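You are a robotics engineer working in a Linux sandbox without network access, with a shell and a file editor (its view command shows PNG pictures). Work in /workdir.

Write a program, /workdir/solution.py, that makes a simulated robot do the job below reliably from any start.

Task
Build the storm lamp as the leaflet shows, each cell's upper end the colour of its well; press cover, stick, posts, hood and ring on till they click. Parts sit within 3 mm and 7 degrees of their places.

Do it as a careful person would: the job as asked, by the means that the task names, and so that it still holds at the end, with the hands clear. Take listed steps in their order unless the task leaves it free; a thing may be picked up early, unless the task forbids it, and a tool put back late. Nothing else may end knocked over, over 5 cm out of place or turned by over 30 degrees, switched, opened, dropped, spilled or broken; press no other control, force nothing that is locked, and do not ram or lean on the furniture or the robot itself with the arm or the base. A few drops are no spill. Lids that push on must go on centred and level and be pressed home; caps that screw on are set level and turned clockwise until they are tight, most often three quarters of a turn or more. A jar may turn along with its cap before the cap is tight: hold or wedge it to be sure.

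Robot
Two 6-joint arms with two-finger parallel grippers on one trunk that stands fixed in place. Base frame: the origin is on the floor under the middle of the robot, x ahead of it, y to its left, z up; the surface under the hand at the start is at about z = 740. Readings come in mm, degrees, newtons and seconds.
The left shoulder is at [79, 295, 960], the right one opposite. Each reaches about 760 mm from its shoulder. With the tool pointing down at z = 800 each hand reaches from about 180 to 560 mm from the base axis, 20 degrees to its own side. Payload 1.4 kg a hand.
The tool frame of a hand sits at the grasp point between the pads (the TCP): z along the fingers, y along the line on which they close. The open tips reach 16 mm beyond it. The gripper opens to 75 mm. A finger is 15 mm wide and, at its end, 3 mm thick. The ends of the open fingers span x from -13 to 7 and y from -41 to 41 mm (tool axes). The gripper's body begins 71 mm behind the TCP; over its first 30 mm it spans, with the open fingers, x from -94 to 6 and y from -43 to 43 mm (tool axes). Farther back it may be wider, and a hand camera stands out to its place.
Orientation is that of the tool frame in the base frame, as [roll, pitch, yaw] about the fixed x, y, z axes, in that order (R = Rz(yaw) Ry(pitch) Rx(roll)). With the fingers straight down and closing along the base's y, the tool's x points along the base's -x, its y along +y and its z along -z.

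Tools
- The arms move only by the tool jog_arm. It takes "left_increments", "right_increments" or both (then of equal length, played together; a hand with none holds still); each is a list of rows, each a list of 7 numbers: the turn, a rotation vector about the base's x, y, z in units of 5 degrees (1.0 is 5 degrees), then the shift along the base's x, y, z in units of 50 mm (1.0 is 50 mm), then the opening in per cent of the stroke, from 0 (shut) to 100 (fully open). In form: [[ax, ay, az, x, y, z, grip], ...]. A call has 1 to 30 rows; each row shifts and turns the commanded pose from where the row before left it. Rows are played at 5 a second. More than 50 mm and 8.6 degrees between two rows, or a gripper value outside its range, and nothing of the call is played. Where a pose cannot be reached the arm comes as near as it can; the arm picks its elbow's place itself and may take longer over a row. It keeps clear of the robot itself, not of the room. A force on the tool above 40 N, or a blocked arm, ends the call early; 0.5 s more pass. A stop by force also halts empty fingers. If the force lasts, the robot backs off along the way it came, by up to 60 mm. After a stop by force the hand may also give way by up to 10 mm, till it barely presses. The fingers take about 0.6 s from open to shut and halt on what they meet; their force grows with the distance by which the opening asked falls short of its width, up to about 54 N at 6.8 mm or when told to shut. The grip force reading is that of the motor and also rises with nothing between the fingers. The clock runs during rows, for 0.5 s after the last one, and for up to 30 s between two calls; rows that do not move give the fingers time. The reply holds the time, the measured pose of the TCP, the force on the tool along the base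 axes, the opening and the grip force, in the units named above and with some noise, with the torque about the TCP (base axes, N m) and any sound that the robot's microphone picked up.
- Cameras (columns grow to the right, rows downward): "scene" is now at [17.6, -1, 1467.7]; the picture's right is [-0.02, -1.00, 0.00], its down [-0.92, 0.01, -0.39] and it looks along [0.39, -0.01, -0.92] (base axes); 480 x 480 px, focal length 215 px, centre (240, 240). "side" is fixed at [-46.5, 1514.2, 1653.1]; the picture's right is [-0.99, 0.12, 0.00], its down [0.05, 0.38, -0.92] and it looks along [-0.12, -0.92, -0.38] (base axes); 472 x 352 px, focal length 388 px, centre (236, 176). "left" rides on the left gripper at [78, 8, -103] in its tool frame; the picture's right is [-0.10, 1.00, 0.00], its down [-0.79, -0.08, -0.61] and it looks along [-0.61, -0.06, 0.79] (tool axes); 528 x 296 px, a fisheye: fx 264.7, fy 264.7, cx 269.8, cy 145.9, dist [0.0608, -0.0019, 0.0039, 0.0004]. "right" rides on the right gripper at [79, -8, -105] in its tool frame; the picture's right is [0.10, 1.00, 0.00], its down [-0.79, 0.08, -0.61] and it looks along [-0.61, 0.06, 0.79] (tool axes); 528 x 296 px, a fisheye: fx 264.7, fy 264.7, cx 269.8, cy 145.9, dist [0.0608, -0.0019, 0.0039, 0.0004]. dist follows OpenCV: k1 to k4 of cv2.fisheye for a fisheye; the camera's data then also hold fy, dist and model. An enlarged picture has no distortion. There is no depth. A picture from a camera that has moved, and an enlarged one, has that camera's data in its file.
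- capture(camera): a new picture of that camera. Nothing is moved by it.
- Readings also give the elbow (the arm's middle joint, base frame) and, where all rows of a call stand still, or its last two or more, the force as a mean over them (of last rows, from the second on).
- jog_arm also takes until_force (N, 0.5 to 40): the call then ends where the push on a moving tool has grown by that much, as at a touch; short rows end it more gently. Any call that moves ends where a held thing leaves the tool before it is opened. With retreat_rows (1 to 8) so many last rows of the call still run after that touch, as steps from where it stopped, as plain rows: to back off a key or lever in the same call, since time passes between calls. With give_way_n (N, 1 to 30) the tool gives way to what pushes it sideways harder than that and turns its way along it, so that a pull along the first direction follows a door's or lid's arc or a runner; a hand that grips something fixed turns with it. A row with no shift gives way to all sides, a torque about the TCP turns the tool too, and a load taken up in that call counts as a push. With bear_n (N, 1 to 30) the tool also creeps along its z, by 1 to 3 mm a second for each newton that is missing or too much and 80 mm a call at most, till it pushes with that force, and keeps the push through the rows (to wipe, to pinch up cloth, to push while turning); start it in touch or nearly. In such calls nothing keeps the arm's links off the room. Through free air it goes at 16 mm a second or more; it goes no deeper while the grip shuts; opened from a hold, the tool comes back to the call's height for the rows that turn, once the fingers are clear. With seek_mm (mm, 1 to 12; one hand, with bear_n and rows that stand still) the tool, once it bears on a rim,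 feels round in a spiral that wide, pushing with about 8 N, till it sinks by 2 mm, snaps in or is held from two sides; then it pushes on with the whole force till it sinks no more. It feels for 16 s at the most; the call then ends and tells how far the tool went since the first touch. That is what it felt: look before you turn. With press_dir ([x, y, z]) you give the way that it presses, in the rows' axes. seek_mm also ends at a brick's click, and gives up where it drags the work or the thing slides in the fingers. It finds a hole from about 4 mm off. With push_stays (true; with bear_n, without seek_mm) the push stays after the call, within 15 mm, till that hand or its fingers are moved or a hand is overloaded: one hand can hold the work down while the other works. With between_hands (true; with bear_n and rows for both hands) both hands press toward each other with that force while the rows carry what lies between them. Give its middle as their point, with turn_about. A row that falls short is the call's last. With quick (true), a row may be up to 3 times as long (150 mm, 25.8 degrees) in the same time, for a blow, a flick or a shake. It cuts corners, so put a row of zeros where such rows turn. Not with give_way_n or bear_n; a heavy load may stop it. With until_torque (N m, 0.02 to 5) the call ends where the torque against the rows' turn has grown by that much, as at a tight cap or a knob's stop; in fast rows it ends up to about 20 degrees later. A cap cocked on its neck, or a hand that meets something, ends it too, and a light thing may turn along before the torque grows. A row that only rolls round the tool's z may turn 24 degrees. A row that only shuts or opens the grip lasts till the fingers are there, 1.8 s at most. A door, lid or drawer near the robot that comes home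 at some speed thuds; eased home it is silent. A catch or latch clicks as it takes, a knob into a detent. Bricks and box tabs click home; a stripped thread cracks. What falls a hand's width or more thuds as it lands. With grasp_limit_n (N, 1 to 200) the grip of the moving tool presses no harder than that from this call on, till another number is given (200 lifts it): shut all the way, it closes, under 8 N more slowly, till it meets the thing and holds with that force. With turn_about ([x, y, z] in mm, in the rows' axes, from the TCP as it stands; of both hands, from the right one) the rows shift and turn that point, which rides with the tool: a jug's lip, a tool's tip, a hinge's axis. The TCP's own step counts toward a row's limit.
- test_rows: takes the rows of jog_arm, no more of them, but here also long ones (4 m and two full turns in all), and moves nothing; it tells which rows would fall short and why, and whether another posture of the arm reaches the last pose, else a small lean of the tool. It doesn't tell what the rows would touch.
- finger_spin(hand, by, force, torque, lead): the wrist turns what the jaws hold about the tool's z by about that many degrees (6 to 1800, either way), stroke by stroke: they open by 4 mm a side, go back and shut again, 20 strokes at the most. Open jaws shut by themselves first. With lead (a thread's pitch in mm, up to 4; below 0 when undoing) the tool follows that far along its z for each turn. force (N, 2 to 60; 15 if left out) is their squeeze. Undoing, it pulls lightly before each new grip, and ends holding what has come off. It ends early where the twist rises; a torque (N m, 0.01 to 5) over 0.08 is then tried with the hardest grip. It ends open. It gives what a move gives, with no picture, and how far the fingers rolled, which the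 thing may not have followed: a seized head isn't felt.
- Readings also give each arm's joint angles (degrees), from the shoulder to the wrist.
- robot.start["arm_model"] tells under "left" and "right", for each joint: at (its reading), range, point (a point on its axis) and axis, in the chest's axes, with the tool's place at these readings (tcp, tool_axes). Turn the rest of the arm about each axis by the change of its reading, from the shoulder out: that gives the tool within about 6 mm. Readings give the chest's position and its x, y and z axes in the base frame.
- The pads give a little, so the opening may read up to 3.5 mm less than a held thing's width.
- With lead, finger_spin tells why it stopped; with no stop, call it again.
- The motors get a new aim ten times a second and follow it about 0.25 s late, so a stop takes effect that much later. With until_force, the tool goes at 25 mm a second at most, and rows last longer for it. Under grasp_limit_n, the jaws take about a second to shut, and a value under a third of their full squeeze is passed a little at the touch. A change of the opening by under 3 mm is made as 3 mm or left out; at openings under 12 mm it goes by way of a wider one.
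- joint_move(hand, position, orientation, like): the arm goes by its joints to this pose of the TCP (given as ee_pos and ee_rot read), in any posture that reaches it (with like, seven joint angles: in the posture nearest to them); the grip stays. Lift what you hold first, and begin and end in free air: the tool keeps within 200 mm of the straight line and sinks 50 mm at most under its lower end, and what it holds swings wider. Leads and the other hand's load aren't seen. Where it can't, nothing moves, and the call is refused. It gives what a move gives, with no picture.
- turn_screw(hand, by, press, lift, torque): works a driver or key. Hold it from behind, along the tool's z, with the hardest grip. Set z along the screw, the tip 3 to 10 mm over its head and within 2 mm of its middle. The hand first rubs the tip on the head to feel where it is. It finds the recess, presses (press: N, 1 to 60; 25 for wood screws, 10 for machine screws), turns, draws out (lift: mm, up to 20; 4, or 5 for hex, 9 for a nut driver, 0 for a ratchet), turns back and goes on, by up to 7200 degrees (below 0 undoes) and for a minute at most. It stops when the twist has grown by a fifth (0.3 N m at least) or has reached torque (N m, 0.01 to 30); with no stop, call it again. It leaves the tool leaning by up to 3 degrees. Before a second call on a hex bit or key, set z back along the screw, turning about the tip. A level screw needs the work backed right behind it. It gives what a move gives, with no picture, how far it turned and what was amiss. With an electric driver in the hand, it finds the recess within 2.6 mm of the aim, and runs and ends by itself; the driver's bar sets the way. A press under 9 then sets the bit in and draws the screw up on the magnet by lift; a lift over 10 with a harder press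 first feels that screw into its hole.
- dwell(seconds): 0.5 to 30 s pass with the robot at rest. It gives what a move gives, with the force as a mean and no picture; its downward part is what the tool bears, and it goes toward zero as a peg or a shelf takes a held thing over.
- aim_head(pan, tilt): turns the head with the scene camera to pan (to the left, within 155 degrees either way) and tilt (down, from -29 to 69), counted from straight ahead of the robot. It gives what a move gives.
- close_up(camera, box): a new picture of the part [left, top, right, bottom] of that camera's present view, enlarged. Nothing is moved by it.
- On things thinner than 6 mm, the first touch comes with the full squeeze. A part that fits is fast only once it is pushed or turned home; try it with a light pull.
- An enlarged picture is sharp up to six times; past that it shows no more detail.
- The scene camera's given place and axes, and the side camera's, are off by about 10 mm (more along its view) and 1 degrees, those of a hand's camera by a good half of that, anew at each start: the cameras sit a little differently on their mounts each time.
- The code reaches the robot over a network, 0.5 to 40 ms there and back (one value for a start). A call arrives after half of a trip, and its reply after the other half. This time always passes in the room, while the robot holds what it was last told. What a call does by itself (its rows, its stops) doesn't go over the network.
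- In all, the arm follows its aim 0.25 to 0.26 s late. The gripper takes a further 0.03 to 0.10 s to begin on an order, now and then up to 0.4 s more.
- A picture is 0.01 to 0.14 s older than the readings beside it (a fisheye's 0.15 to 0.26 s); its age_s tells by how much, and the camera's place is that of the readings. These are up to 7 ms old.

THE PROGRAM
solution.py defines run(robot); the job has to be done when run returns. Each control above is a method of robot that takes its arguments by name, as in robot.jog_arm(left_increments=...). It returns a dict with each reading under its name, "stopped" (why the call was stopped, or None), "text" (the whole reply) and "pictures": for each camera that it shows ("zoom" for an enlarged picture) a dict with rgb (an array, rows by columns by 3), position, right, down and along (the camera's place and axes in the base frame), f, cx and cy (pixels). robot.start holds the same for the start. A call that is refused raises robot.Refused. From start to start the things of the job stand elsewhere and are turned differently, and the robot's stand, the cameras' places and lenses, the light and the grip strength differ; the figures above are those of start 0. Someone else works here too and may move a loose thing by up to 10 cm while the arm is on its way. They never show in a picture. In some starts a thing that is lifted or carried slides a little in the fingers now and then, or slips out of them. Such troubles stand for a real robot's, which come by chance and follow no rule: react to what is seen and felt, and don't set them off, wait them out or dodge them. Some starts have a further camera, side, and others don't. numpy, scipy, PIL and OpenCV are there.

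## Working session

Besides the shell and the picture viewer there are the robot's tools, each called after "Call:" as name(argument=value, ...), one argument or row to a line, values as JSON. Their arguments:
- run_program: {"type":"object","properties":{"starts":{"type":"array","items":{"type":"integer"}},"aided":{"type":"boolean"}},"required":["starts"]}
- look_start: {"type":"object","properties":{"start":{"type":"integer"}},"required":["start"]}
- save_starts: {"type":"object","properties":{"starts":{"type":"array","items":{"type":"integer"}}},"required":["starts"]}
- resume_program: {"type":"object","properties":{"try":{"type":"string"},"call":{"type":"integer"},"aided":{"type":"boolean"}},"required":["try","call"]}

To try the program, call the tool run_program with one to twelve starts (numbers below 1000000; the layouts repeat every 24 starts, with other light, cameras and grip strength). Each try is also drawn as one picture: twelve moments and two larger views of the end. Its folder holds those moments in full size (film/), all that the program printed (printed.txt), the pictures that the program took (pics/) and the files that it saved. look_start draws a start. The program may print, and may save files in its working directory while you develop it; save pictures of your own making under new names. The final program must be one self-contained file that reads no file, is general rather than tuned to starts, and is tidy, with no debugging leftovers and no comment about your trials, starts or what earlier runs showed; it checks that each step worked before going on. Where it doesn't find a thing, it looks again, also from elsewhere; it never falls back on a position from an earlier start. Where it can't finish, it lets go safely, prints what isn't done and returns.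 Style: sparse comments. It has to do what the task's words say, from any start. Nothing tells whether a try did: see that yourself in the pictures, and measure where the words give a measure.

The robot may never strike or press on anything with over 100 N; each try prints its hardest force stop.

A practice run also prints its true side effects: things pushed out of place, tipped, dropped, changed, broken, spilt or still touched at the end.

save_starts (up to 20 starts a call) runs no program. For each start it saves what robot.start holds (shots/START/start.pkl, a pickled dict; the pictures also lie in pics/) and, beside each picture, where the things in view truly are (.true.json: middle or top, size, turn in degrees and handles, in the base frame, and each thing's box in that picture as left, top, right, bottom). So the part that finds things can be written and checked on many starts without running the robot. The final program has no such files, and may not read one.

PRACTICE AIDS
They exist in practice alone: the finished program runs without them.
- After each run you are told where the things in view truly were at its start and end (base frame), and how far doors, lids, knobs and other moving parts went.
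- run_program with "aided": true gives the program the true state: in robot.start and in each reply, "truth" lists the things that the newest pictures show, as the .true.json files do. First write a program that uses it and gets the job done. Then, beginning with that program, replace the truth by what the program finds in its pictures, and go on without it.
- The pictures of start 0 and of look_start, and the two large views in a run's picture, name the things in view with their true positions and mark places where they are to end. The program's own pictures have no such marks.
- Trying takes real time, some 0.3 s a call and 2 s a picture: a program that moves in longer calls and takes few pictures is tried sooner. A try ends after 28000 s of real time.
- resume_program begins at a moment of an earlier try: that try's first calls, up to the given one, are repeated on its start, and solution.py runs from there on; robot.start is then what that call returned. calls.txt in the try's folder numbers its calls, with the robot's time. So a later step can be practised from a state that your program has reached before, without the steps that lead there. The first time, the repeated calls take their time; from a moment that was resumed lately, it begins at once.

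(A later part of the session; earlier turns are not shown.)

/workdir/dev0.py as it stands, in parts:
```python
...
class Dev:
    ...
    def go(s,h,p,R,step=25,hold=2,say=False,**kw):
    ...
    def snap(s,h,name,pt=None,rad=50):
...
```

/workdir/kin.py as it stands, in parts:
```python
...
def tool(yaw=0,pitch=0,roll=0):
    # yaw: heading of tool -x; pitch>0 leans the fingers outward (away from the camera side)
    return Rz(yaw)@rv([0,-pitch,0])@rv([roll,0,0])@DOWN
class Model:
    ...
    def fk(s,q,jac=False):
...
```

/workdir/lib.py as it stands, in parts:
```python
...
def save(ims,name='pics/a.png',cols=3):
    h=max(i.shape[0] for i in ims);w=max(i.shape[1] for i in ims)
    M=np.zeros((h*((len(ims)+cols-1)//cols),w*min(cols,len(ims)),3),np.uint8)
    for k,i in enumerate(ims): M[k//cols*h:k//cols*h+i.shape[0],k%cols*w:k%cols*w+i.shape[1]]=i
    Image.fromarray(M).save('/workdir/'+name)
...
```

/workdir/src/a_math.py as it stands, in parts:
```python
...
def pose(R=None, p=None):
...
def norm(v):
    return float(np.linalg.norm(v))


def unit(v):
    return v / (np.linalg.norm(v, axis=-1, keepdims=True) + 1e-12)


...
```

View /workdir/pics/a.png

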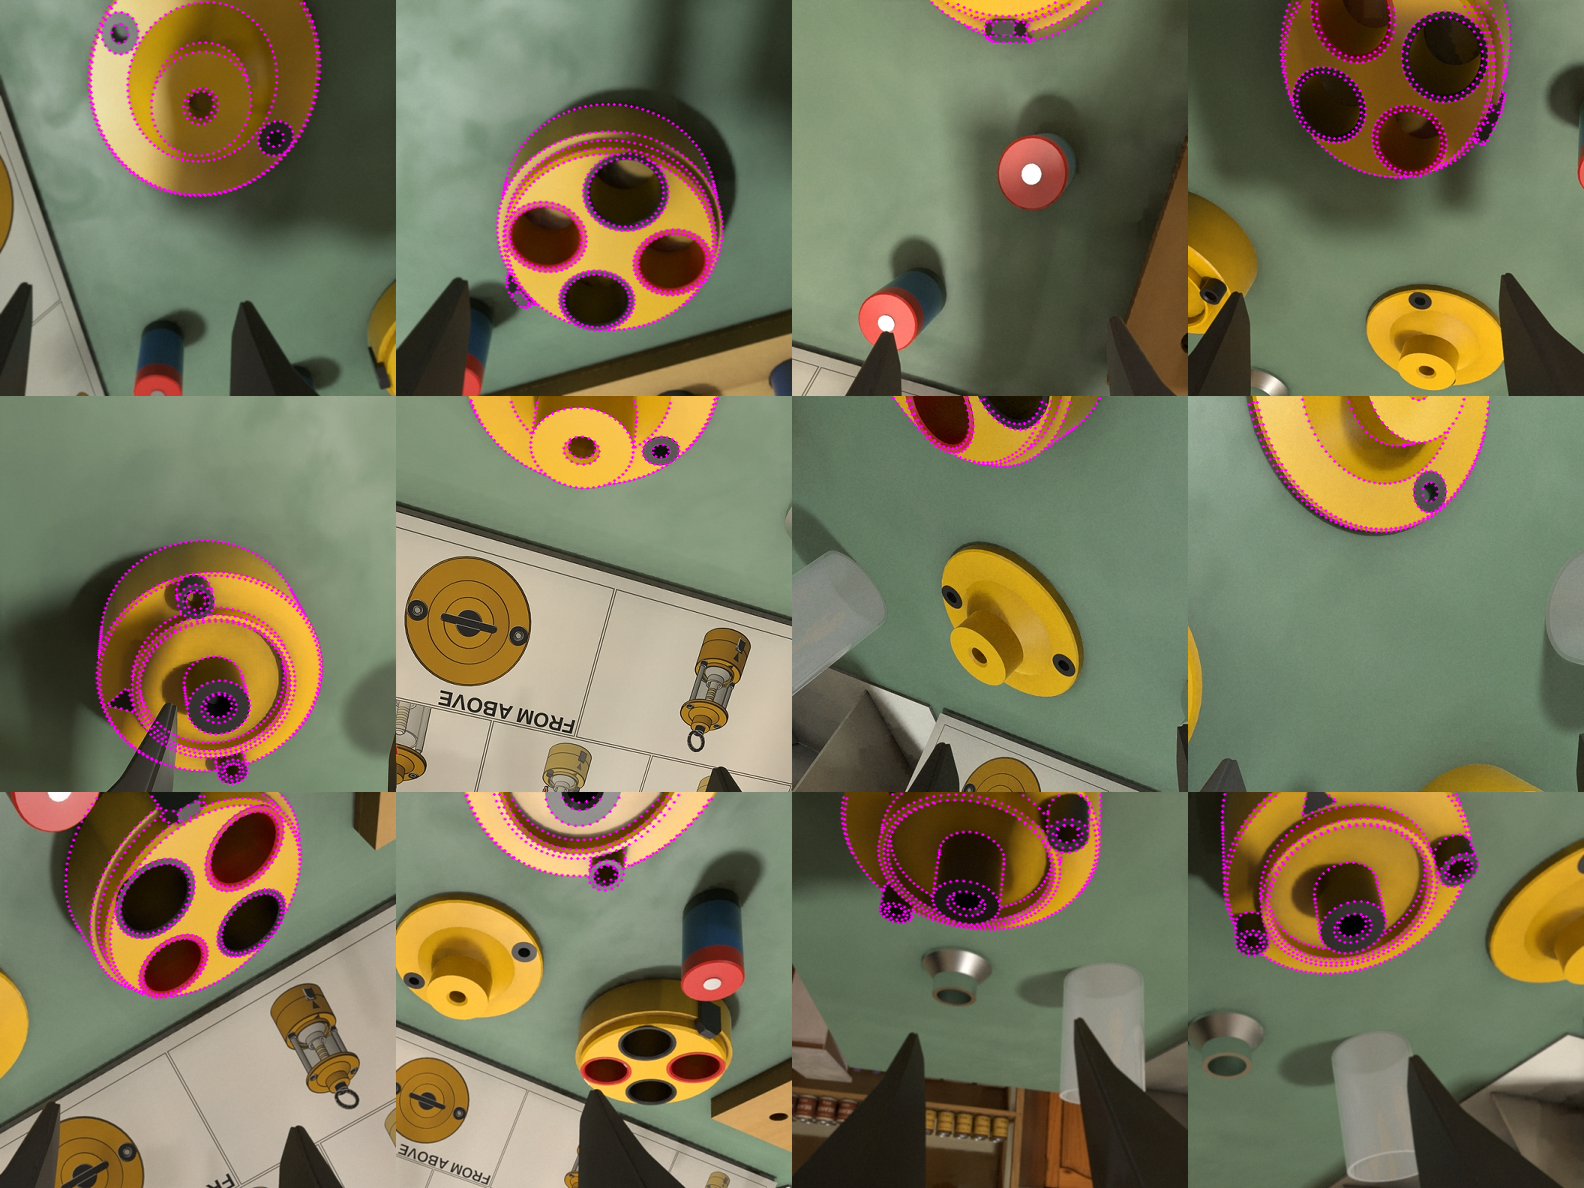

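```bash
cd /workdir; cat > cal2.py <<'E'
from lib import *
from kin import Model
from scipy.optimize import least_squares
D=[o for o in pickle.load(open('cal.pkl','rb')) if o['score']>.3]
ST={s:pickle.load(open(f'shots/{s}/start.pkl','rb')) for s in(0,3,7)}
def rpyT(r,h): return pose(Rotation.from_euler('xyz',r[h+'_ee_rot'],degrees=True).as_matrix(),r[h+'_ee_pos'])
for o in D:
    h=o['h']; m=Model(ST[o['s']],h); q=np.array(o['r'][h+'_joint angles'])[[0,1,3,4,5,6]]
    p,R,J,P=m.fk(q,True); A=J[3:].T; C=o['read']
    o['Jc']=np.vstack([C[:3,:3].T@np.cross(A,C[:3,3]-P).T*np.pi/180,C[:3,:3].T@A.T]); o['q']=q; o['lag']=o['r']['qc']-q
    # gravity torques for unit masses
    pts=[(P[1]+P[2])/2,(P[2]+P[3])/2,P[4],p+R@[-30,0,-100]]; mass=[1.2,1,.7,.8]; own=[1,2,3,5]
    o['tau']=np.array([sum(ms*np.cross(x-P[j],[0,0,-9.81])@A[j]/1000 for x,ms,k in zip(pts,mass,own) if k>=j) for j in range(6)])
    cov=np.linalg.inv(o['info']+np.diag([.01]*3+[.1]*3)); o['cov']=cov
print('sd',np.median([np.sqrt(np.diag(o['cov'])) for o in D],0),'tau',np.mean([o['tau'] for o in D],0),np.std([o['tau'] for o in D],0))
keys=sorted({(o['s'],o['h']) for o in D}); objs=sorted({(o['s'],o['name'],round(o['W'][0,3])) for o in D})
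def adj(T):
    R,p=T[:3,:3],T[:3,3]; S=np.cross(np.eye(3),p)*np.pi/180
    return np.block([[R,S@R],[np.zeros((3,3)),R]])
def solve(use,floor=(.5,.15)):
    cols={};prior=[]
    def col(k,sd):
        if k not in cols: cols[k]=len(prior); prior.append(sd)
        return cols[k]
    rows=[]
    for o in D:
        k=(o['s'],o['h']); A=adj(inv(o['T'])); y=gap(inv(o['read'])@o['W'],o['T']); e={}
        for j in range(6):
            c=-A@o['Jc'][:,j]
            e[col(('off',k,j),2)]=c
            e[col(('mount',k,j),4 if j<3 else .7)]=-A[:,j]
            if 'flex' in use and j: e[col(('flex',j),1)]=c*o['tau'][j]
            if 'flexk' in use and j: e[col(('flexk',k,j),.1 if j<3 else .3)]=c*o['tau'][j]
            if 'play' in use: e[col(('play',j),1)]=c*np.sign(o['lag'][j])
            if 'gplay' in use and j>2: e[col(('gplay',j),1)]=c*np.tanh(o['tau'][j]/.05)
            if 'ecc' in use:
                e[col(('sin',k,j),.5)]=c*np.sin(np.radians(o['q'][j])); e[col(('cos',k,j),.5)]=c*np.cos(np.radians(o['q'][j]))
            if 'stand' in use: e[col(('stand',k,j),3 if j<3 else .5)]=-adj(inv(o['W']))[:,j]
        for j in(0,1,5): e[col(('obj',o['s'],o['name'],round(o['W'][0,3]),j),.4)]=np.eye(6)[j]
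        rows.append((e,y,o))
    N=len(prior); w=np.ones(len(rows))
    for it in range(6):
        H=np.diag(1/np.square(prior)); b=np.zeros(N); Js=[]
        for (e,y,o),wi in zip(rows,w):
            J=np.zeros((6,N)); J[:,list(e)]=np.array(list(e.values())).T; Js.append(J)
            I=o['I']=np.linalg.inv(o['cov']+np.diag([floor[0]**2]*3+[floor[1]**2]*3)); H+=wi*J.T@I@J; b+=wi*J.T@I@y
        x=np.linalg.solve(H,b); res=np.array([y-J@x for (e,y,o),J in zip(rows,Js)]); chi=np.array([r@o['I']@r for r,(e,y,o) in zip(res,rows)]); w=1/(1+chi/12)
    print(use,'median chi',np.median(chi).round(1),'mad',1.48*np.median(np.abs(res),0))
    return {k:x[i] for k,i in cols.items()},res
for use in ('','flex','flex play','flex play gplay','flex play flexk','flex play ecc','flex play stand'):
    x,res=solve(use.split())
    for n in('flex','play','gplay'):
        if n in use.split(): print('   ',n,np.array([v for k,v in x.items() if k[0]==n]))
    if use=='flex play':
        for k in keys: print('   ',k,'off',np.array([x['off',k,j] for j in range(6)]),'mount',np.array([x['mount',k,j] for j in range(6)]))
E
python3 cal2.py
```

```text
sd [0.14 0.14 0.23 0.14 0.14 0.15] tau [ 0.    7.94  5.37  0.65  0.   -0.  ] [0.   2.76 0.37 0.39 0.13 0.03]
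[] median chi 22.0 mad [1.47 1.37 1.53 0.28 0.33 0.31]
['flex'] median chi 21.2 mad [1.39 1.39 1.56 0.24 0.28 0.29]
    flex [ 0.02 -0.03  0.47  1.22  0.67]
['flex', 'play'] median chi 12.6 mad [1.05 1.01 1.53 0.24 0.28 0.16]
    flex [ 0.03  0.04  0.33  1.03 -0.36]
    play [-0.17 -0.06 -0.02 -0.06 -0.12 -0.06]
    (0, 'left') off [ 0.54 -0.88  0.55 -0.96  1.15  3.18] mount [ -1.56  -0.96 -16.    -0.28  -0.05  -0.45]
    (0, 'right') off [-0.66  0.48 -0.83  1.23 -0.09 -2.89] mount [-1.98 -0.39 -0.26  0.15  0.23 -0.03]
    (3, 'left') off [-0.41  0.07  0.05  0.43  0.01 -1.74] mount [ 0.93 -5.95  6.23  0.96 -0.51 -0.11]
    (3, 'right') off [-1.1   0.53 -1.33  2.32 -1.99 -0.41] mount [ -4.64 -10.03  -2.68   0.46   0.29   0.38]
    (7, 'left') off [ 0.64  0.31 -0.99  0.93  3.22 -0.07] mount [-0.31 -0.36 -2.16  0.71  0.02  0.08]
    (7, 'right') off [-0.04 -1.17  0.74 -1.59 -0.97 -0.05] mount [-4.18  0.56 -2.97 -0.11 -0.85 -0.4 ]
['flex', 'play', 'gplay'] median chi 13.4 mad [0.96 1.03 1.53 0.22 0.28 0.17]
    flex [ 0.03  0.03  0.28  0.43 -0.15]
    play [-0.17 -0.05 -0.02 -0.07 -0.1  -0.07]
    gplay [ 0.16  0.11 -0.03]
['flex', 'play', 'flexk'] median chi 9.8 mad [1.03 0.9  1.19 0.25 0.23 0.15]
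    flex [ 0.02  0.04  0.44  0.63 -0.45]
    play [-0.18 -0.06 -0.02 -0.04 -0.12 -0.06]
['flex', 'play', 'ecc'] median chi 7.2 mad [0.82 0.82 1.07 0.22 0.23 0.21]
    flex [ 0.02 -0.02  0.6   0.44 -0.97]
    play [-0.16 -0.06 -0.01 -0.04 -0.1  -0.08]
['flex', 'play', 'stand'] median chi 2.8 mad [0.49 0.49 0.57 0.15 0.15 0.08]
    flex [ 0.04 -0.02  0.43  1.18 -0.18]
    play [-0.16 -0.07 -0.03 -0.05 -0.09 -0.08]
```

```bash
cd /workdir; python3 - <<'E'
import re
s=open('cal2.py').read()
s=s[:s.index("for use in (")]
s=s.replace("            if 'stand' in use: e[col(('stand',k,j),3 if j<3 else .5)]=-adj(inv(o['W']))[:,j]","""            if 'stand' in use: e[col(('stand',k,j),5 if j<3 else .8)]=-adj(inv(o['W'])@at(60,300 if o['h']=='left' else -300,920))[:,j]
            if 'zs' in use and j==2: e[col(('stand',k,j),5)]=-adj(inv(o['W']))[:,j]
            if 'link' in use and j in(1,2): e[col(('link',k,j),2)]=-np.r_[o['W'][:3,:3].T@o['link'][j],0,0,0]
            if 'lens' in use and j==0:
                v=unit(o['T'][:3,3]); e[col(('scale',o['name']),1)]=np.r_[o['T'][:3,:3].T@o['T'][:3,3]/100,0,0,0]""")
s=s.replace("    cov=np.linalg","    o['link']={1:unit(P[2]-P[1]),2:unit(P[3]-P[2])}\n    cov=np.linalg")
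s+='''
for use in ('flex play zs','flex play link','flex play stand','flex play stand link','flex play stand flexk','flex play stand ecc','flex play stand lens','stand lens'):
    x,res=solve(use.split(),(.3,.1))
    for n in('flex','play','scale'):
        if 'lens' in use: print('   ',n,np.array([v for k,v in x.items() if k[0]==n]))
    if use=='flex play stand lens':
        for k in keys: print('   ',k,'off',np.array([x['off',k,j] for j in range(6)]),'mount',np.array([x['mount',k,j] for j in range(6)]),'stand',np.array([x['stand',k,j] for j in range(6)]))
'''
open('cal2.py','w').write(s)
E
python3 cal2.py
```

```text
sd [0.14 0.14 0.23 0.14 0.14 0.15] tau [ 0.    7.94  5.37  0.65  0.   -0.  ] [0.   2.76 0.37 0.39 0.13 0.03]
['flex', 'play', 'zs'] median chi 23.7 mad [0.98 0.93 1.35 0.28 0.3  0.18]
['flex', 'play', 'link'] median chi 20.0 mad [0.99 0.86 1.13 0.24 0.24 0.17]
['flex', 'play', 'stand'] median chi 5.1 mad [0.49 0.46 0.51 0.16 0.14 0.08]
['flex', 'play', 'stand', 'link'] median chi 5.1 mad [0.5  0.45 0.45 0.15 0.14 0.08]
['flex', 'play', 'stand', 'flexk'] median chi 4.8 mad [0.49 0.43 0.5  0.16 0.16 0.08]
['flex', 'play', 'stand', 'ecc'] median chi 3.6 mad [0.37 0.38 0.42 0.15 0.13 0.08]
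['flex', 'play', 'stand', 'lens'] median chi 4.2 mad [0.44 0.51 0.32 0.16 0.14 0.08]
    flex [ 0.05 -0.02  0.43  1.23 -0.11]
    play [-0.17 -0.08 -0.03 -0.05 -0.09 -0.08]
    scale [-0.17  0.18  0.19]
    (0, 'left') off [-0.16 -0.46  0.56 -1.17  0.75  3.41] mount [ -1.56  -1.07 -15.21  -0.12   0.05  -0.4 ] stand [-2.22  2.16  0.49  0.04 -0.56 -0.41]
    (0, 'right') off [ 0.46  0.25  0.44  1.27 -0.78 -2.7 ] mount [-2.09  1.04 -1.66  0.11  0.11 -0.09] stand [ 8.68  0.81 -3.57 -0.01 -1.04 -0.48]
    (3, 'left') off [-0.92 -0.2   0.55  0.59 -0.67 -1.28] mount [ 1.95 -5.21  4.68  0.89 -0.48 -0.21] stand [ 5.77 -2.06 -1.97  0.36 -0.83 -0.77]
    (3, 'right') off [-0.79  0.08  0.79  2.16 -2.78  0.06] mount [-2.7  -7.02 -5.92  0.3  -0.24  0.06] stand [13.32 -4.33 -3.17 -0.14 -0.9   0.17]
    (7, 'left') off [ 1.54 -0.08  0.34  0.74  2.71  0.05] mount [ 0.09 -0.2  -2.88  0.53  0.16  0.02] stand [ 3.93 -3.43 -0.51  0.05 -0.79  0.7 ]
    (7, 'right') off [-0.14  0.11  0.61 -2.23 -0.99 -0.13] mount [-4.7   0.23 -2.2   0.09 -0.77 -0.27] stand [-6.32 -0.9   1.9   0.09 -0.66 -0.22]
['stand', 'lens'] median chi 16.3 mad [0.94 0.93 0.6  0.24 0.24 0.24]
    flex []
    play []
    scale [-0.48 -0.1  -0.16]
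```

```bash
cd /workdir
cat > f1.py <<'E'
from lib import *
ims=[]
for s in (0,3):
    log=pickle.load(open(f'runs/013_start{s}/log.pkl','rb'))
    w=[l for l in log if l[2]=='wide']
    for i in ((3,41) if s==0 else (7,39)):
        l=w[i]; print(l[1],l[4][l[1]+'_width'])
        im=(255*(l[3]['rgb'][90:296,130:400]/255)**.6).astype(np.uint8)
        ims.append(cv2.resize(im,None,fx=2.9,fy=2.9,interpolation=cv2.INTER_CUBIC))
save(ims,cols=2)
E
python3 f1.py
```

```text
right 74.6
left 52.5
right 52.8
left 29.6
```

View /workdir/pics/a.png

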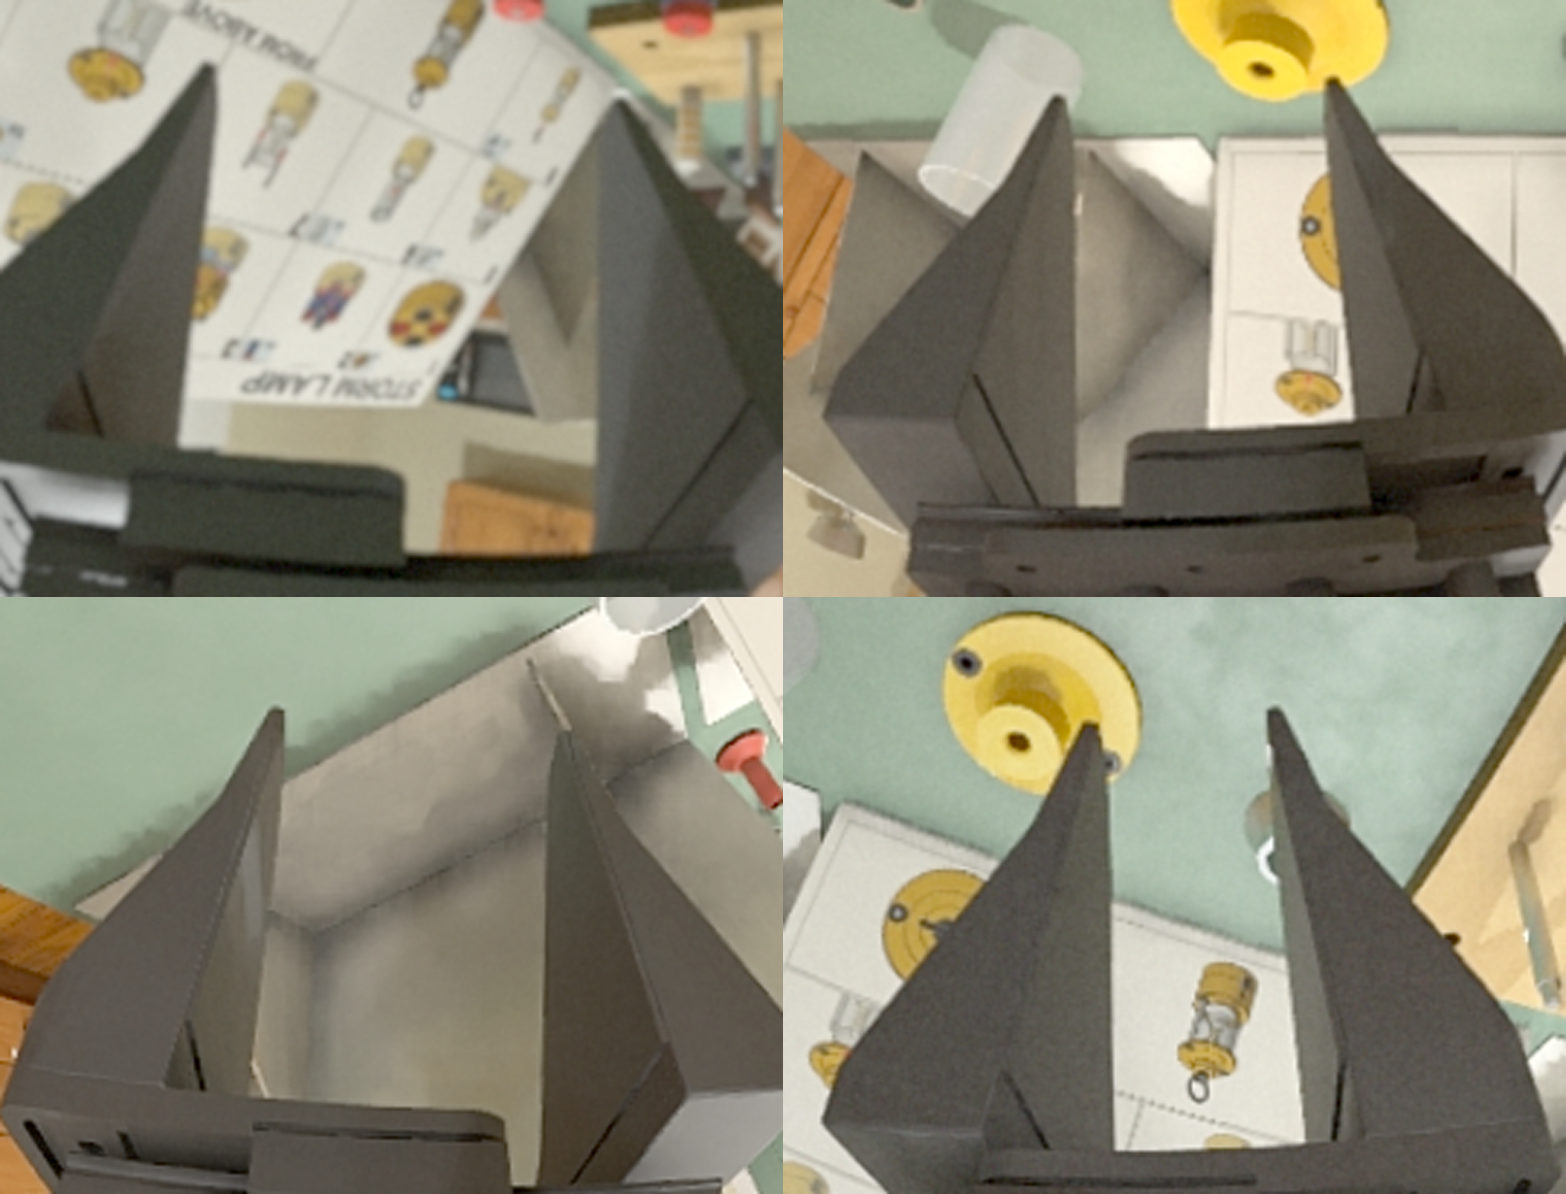

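```bash
cd /workdir; cat > solution.py <<'E'
import sys; sys.path.insert(0,'/workdir')
from dev0 import *
def run(robot):
    D=Dev(robot)
    D.go('right',[230,-330,960],tool(30))
    P=np.array([330,-20,870.])
    D.go('left',[300,100,940],tool(-45,10)); 
    for k,(a,g) in enumerate(((-45,100),(0,60),(45,30),(-90,60),(-135,30),(-45,0))):
        D.grip['left']=g; D.go('left',P,tool(a,0),hold=4)
        if k==0:
            R=tool(65,35); v=np.array([-.45,0,1]); D.go('right',P+[0,0,10]-R@(np.array([78,0,-103])+v/np.linalg.norm(v)*235),R)
        D.snap('right','L',P+[0,0,15],70); D.snap('right','Lall',P+[0,0,60],150); D.snap('left','own',P+[0,0,10],60)
    D.save()
E
```

```text
(no output)
```

Call:
run_program(
  starts=[3],
)

```text
start 3: the program crashed; ended at 10 s after 8 calls; force stops 0; side effects: none; picture: runs/014_start3/film.png
truly, at the start (base frame, mm): lamp base middle [276.0, -161.0, 757.0], turned -75.0 degrees; lamp cell middle [331.0, 100.0, 770.0], turned -12.0 degrees; lamp cell middle [398.0, 214.0, 765.0], turned -144.0 degrees; lamp cell middle [265.0, 20.0, 770.0], turned 90.0 degrees; lamp cell middle [330.0, 20.0, 770.0], turned 90.0 degrees; reflector middle [441.0, -73.0, 753.0], turned 115.0 degrees; clear globe middle [430.0, -352.0, 784.0], turned -114.0 degrees; cell cover middle [292.0, -368.0, 770.0], turned -61.0 degrees; light stick middle [465.0, 100.0, 781.0], turned -90.0 degrees; guard post middle [400.0, 100.0, 798.0], turned -90.0 degrees; guard post middle [400.0, 20.0, 798.0], turned -90.0 degrees; lamp hood middle [423.0, -205.0, 756.0], turned -110.0 degrees; carrying ring middle [246.0, 188.0, 748.0], turned -36.0 degrees; lamp parts board middle [365.0, 60.0, 749.0], turned -90.0 degrees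; cross divider middle [312.0, 385.0, 782.0], turned -90.0 degrees; cross divider middle [364.0, 385.0, 782.0], turned -90.0 degrees
truly, at the end (base frame, mm): lamp base middle [276.0, -161.0, 757.0], turned -75.0 degrees; lamp cell middle [331.0, 100.0, 770.0], turned -12.0 degrees; lamp cell middle [398.0, 214.0, 765.0], turned -144.0 degrees; lamp cell middle [265.0, 20.0, 770.0], turned 90.0 degrees; lamp cell middle [330.0, 20.0, 770.0], turned 90.0 degrees; reflector middle [441.0, -73.0, 753.0], turned 115.0 degrees; clear globe middle [430.0, -352.0, 784.0], turned -114.0 degrees; cell cover middle [292.0, -368.0, 770.0], turned -61.0 degrees; light stick middle [465.0, 100.0, 781.0], turned -90.0 degrees; guard post middle [400.0, 100.0, 798.0], turned -90.0 degrees; guard post middle [400.0, 20.0, 798.0], turned -90.0 degrees; lamp hood middle [423.0, -205.0, 756.0], turned -110.0 degrees; carrying ring middle [246.0, 188.0, 748.0], turned -36.0 degrees; lamp parts board middle [365.0, 60.0, 749.0], turned -90.0 degrees; storm lamp leaflet middle [624.0, -98.0, 873.0], turned -90.0 degrees; cross divider middle [312.0, 385.0, 782.0], turned -90.0 degrees
right [296.64 -91.55 960.6 ] err [ -6.64 -38.55   6.6 ] [-4.12  2.05 -4.95] [0.4, -0.8, 3.3] None ['right hand out of reach, approached as far as the arm can: row 9 (row 9: the arm would meet the other arm; short by 8.0 mm and 2.0 degrees)']
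Traceback (most recent call last):
  File "solution.py", line 12, in run
    D.snap('right','L',P+[0,0,15],70); D.snap('right','Lall',P+[0,0,60],150); D.snap('left','own',P+[0,0,10],60)
                                       ~~~~~~^^^^^^^^^^^^^^^^^^^^^^^^^^^^^^^
  File "/workdir/dev0.py", line 28, in snap
    r=s.r.close_up(camera=h,box=[int(u[0]-w),int(u[1]-w),int(u[0]+w),int(u[1]+w)])
Refused: -17 is not a number from 0 to 296
```

```bash
cd /workdir; cat > f1.py <<'E'
from lib import *
log=pickle.load(open(f'runs/014_start3/log.pkl','rb'))
g=lambda l:(255*(l[3]['rgb']/255)**.6).astype(np.uint8)
save([g(l) for l in log if l[2]=='zoom' and l[0]=='L']+[g(l) for l in log if l[2]=='zoom' and l[0]=='Lall'][:6:2],cols=3)
E
python3 f1.py
```

```text
Traceback (most recent call last):
  File "/workdir/f1.py", line 2, in <module>
    log=pickle.load(open(f'runs/014_start3/log.pkl','rb'))
                    ~~~~^^^^^^^^^^^^^^^^^^^^^^^^^^^^^^^^^
FileNotFoundError: [Errno 2] No such file or directory: 'runs/014_start3/log.pkl'
```

View /workdir/pics/a.png

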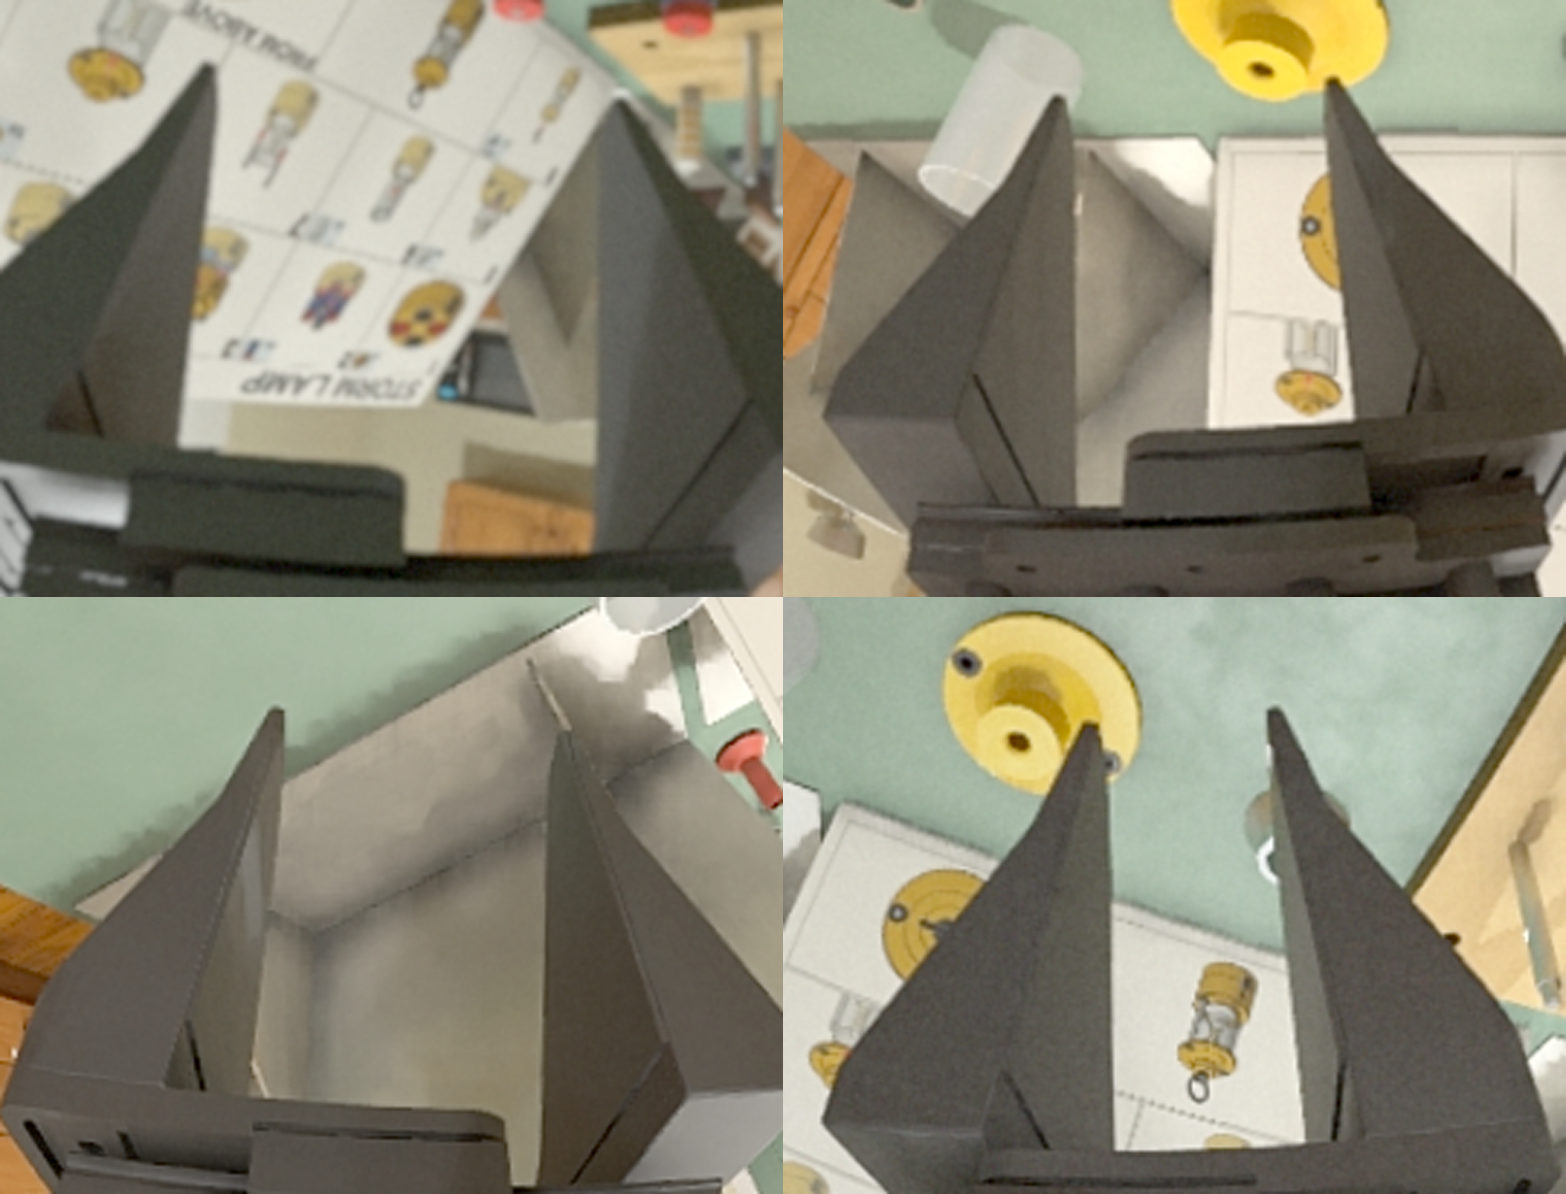

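```bash
cd /workdir; sed -i 's/w=max(44,c\[.f.\]\*rad\/np.linalg.norm(d))/w=min(147,max(44,c["f"]*rad\/np.linalg.norm(d)))/' dev0.py; grep -n "w=m" dev0.py; cat > solution.py <<'E'
import sys; sys.path.insert(0,'/workdir')
from dev0 import *
def run(robot):
    D=Dev(robot)
    D.go('right',[230,-330,960],tool(30))
    P=np.array([330,-20,870.])
    D.go('left',[300,100,940],tool(-45,10)); 
    for k,(a,g) in enumerate(((-45,100),(0,60),(45,30),(-90,60),(-135,30),(-45,0))):
        D.grip['left']=g; D.go('left',P,tool(a,0),hold=4)
        if k==0:
            R=tool(55,25); v=np.array([-.8,0,1]); D.go('right',P+[0,0,10]-R@(np.array([78,0,-103])+v/np.linalg.norm(v)*290),R)
        D.snap('right','L',P+[0,0,15],60); D.snap('right','Lall',P+[0,0,60],150); D.snap('left','own',P+[0,0,10],60)
    D.save()
    D.grip['left']=60; D.grip['right']=30
    for la,lp,ra,rp in ((-60,45,60,45),(-80,80,45,10),(-45,60,45,30)):
        D.go('left',P+[0,0,40],tool(la,lp)); R=tool(ra,rp); D.go('right',P+[0,0,40]-R[:,2]*130,R)
        rows=[[0,0,0]+list(R[:,2]*.1)+[30]]*28
        print(la,lp,ra,rp,robot.test_rows(right_increments=rows)['text'][:260])
        D.go('right',[230,-200,960],tool(30))
E
```

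```text
26:        w=min(147,max(44,c["f"]*rad/np.linalg.norm(d)))
```

Call:
run_program(
  starts=[3],
)

```text
start 3: the program ran to its end; ended at 49 s after 57 calls; force stops 0; side effects: none; picture: runs/015_start3/film.png
truly, at the start (base frame, mm): lamp base middle [276.0, -161.0, 757.0], turned -75.0 degrees; lamp cell middle [331.0, 100.0, 770.0], turned -12.0 degrees; lamp cell middle [398.0, 214.0, 765.0], turned -144.0 degrees; lamp cell middle [265.0, 20.0, 770.0], turned 90.0 degrees; lamp cell middle [330.0, 20.0, 770.0], turned 90.0 degrees; reflector middle [441.0, -73.0, 753.0], turned 115.0 degrees; clear globe middle [430.0, -352.0, 784.0], turned -114.0 degrees; cell cover middle [292.0, -368.0, 770.0], turned -61.0 degrees; light stick middle [465.0, 100.0, 781.0], turned -90.0 degrees; guard post middle [400.0, 100.0, 798.0], turned -90.0 degrees; guard post middle [400.0, 20.0, 798.0], turned -90.0 degrees; lamp hood middle [423.0, -205.0, 756.0], turned -110.0 degrees; carrying ring middle [246.0, 188.0, 748.0], turned -36.0 degrees; lamp parts board middle [365.0, 60.0, 749.0], turned -90.0 degrees; cross divider middle [312.0, 385.0, 782.0], turned -90.0 degrees; cross divider middle [364.0, 385.0, 782.0], turned -90.0 degrees
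truly, at the end (base frame, mm): lamp base middle [276.0, -161.0, 757.0], turned -75.0 degrees; lamp cell middle [331.0, 100.0, 770.0], turned -12.0 degrees; lamp cell middle [398.0, 214.0, 765.0], turned -144.0 degrees; lamp cell middle [265.0, 20.0, 770.0], turned 90.0 degrees; lamp cell middle [330.0, 20.0, 770.0], turned 90.0 degrees; reflector middle [441.0, -73.0, 753.0], turned 115.0 degrees; clear globe middle [430.0, -352.0, 784.0], turned -114.0 degrees; cell cover middle [292.0, -368.0, 770.0], turned -61.0 degrees; light stick middle [465.0, 100.0, 781.0], turned -90.0 degrees; guard post middle [400.0, 100.0, 798.0], turned -90.0 degrees; guard post middle [400.0, 20.0, 798.0], turned -90.0 degrees; lamp hood middle [423.0, -205.0, 756.0], turned -110.0 degrees; carrying ring middle [246.0, 188.0, 748.0], turned -36.0 degrees; lamp parts board middle [365.0, 60.0, 749.0], turned -90.0 degrees; storm lamp leaflet middle [624.0, -98.0, 873.0], turned -90.0 degrees; cross divider middle [312.0, 385.0, 782.0], turned -90.0 degrees
left [330. -20. 870.] err [-1.1  1.9 -5.5] [ 1.15  0.64 45.81] [2.5, -3.1, -0.2] None ['left hand out of reach, approached as far as the arm can: row 1 (row 1: the arm would meet the other arm; short by 0.0 mm and 5.0 degrees)']
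-60 45 60 45 every row is in reach
-80 80 45 10 every row is in reach
-45 60 45 30 every row is in reach
```

```bash
cd /workdir; sed -i s/014_/015_/ f1.py; python3 f1.py
```

```text
(no output)
```

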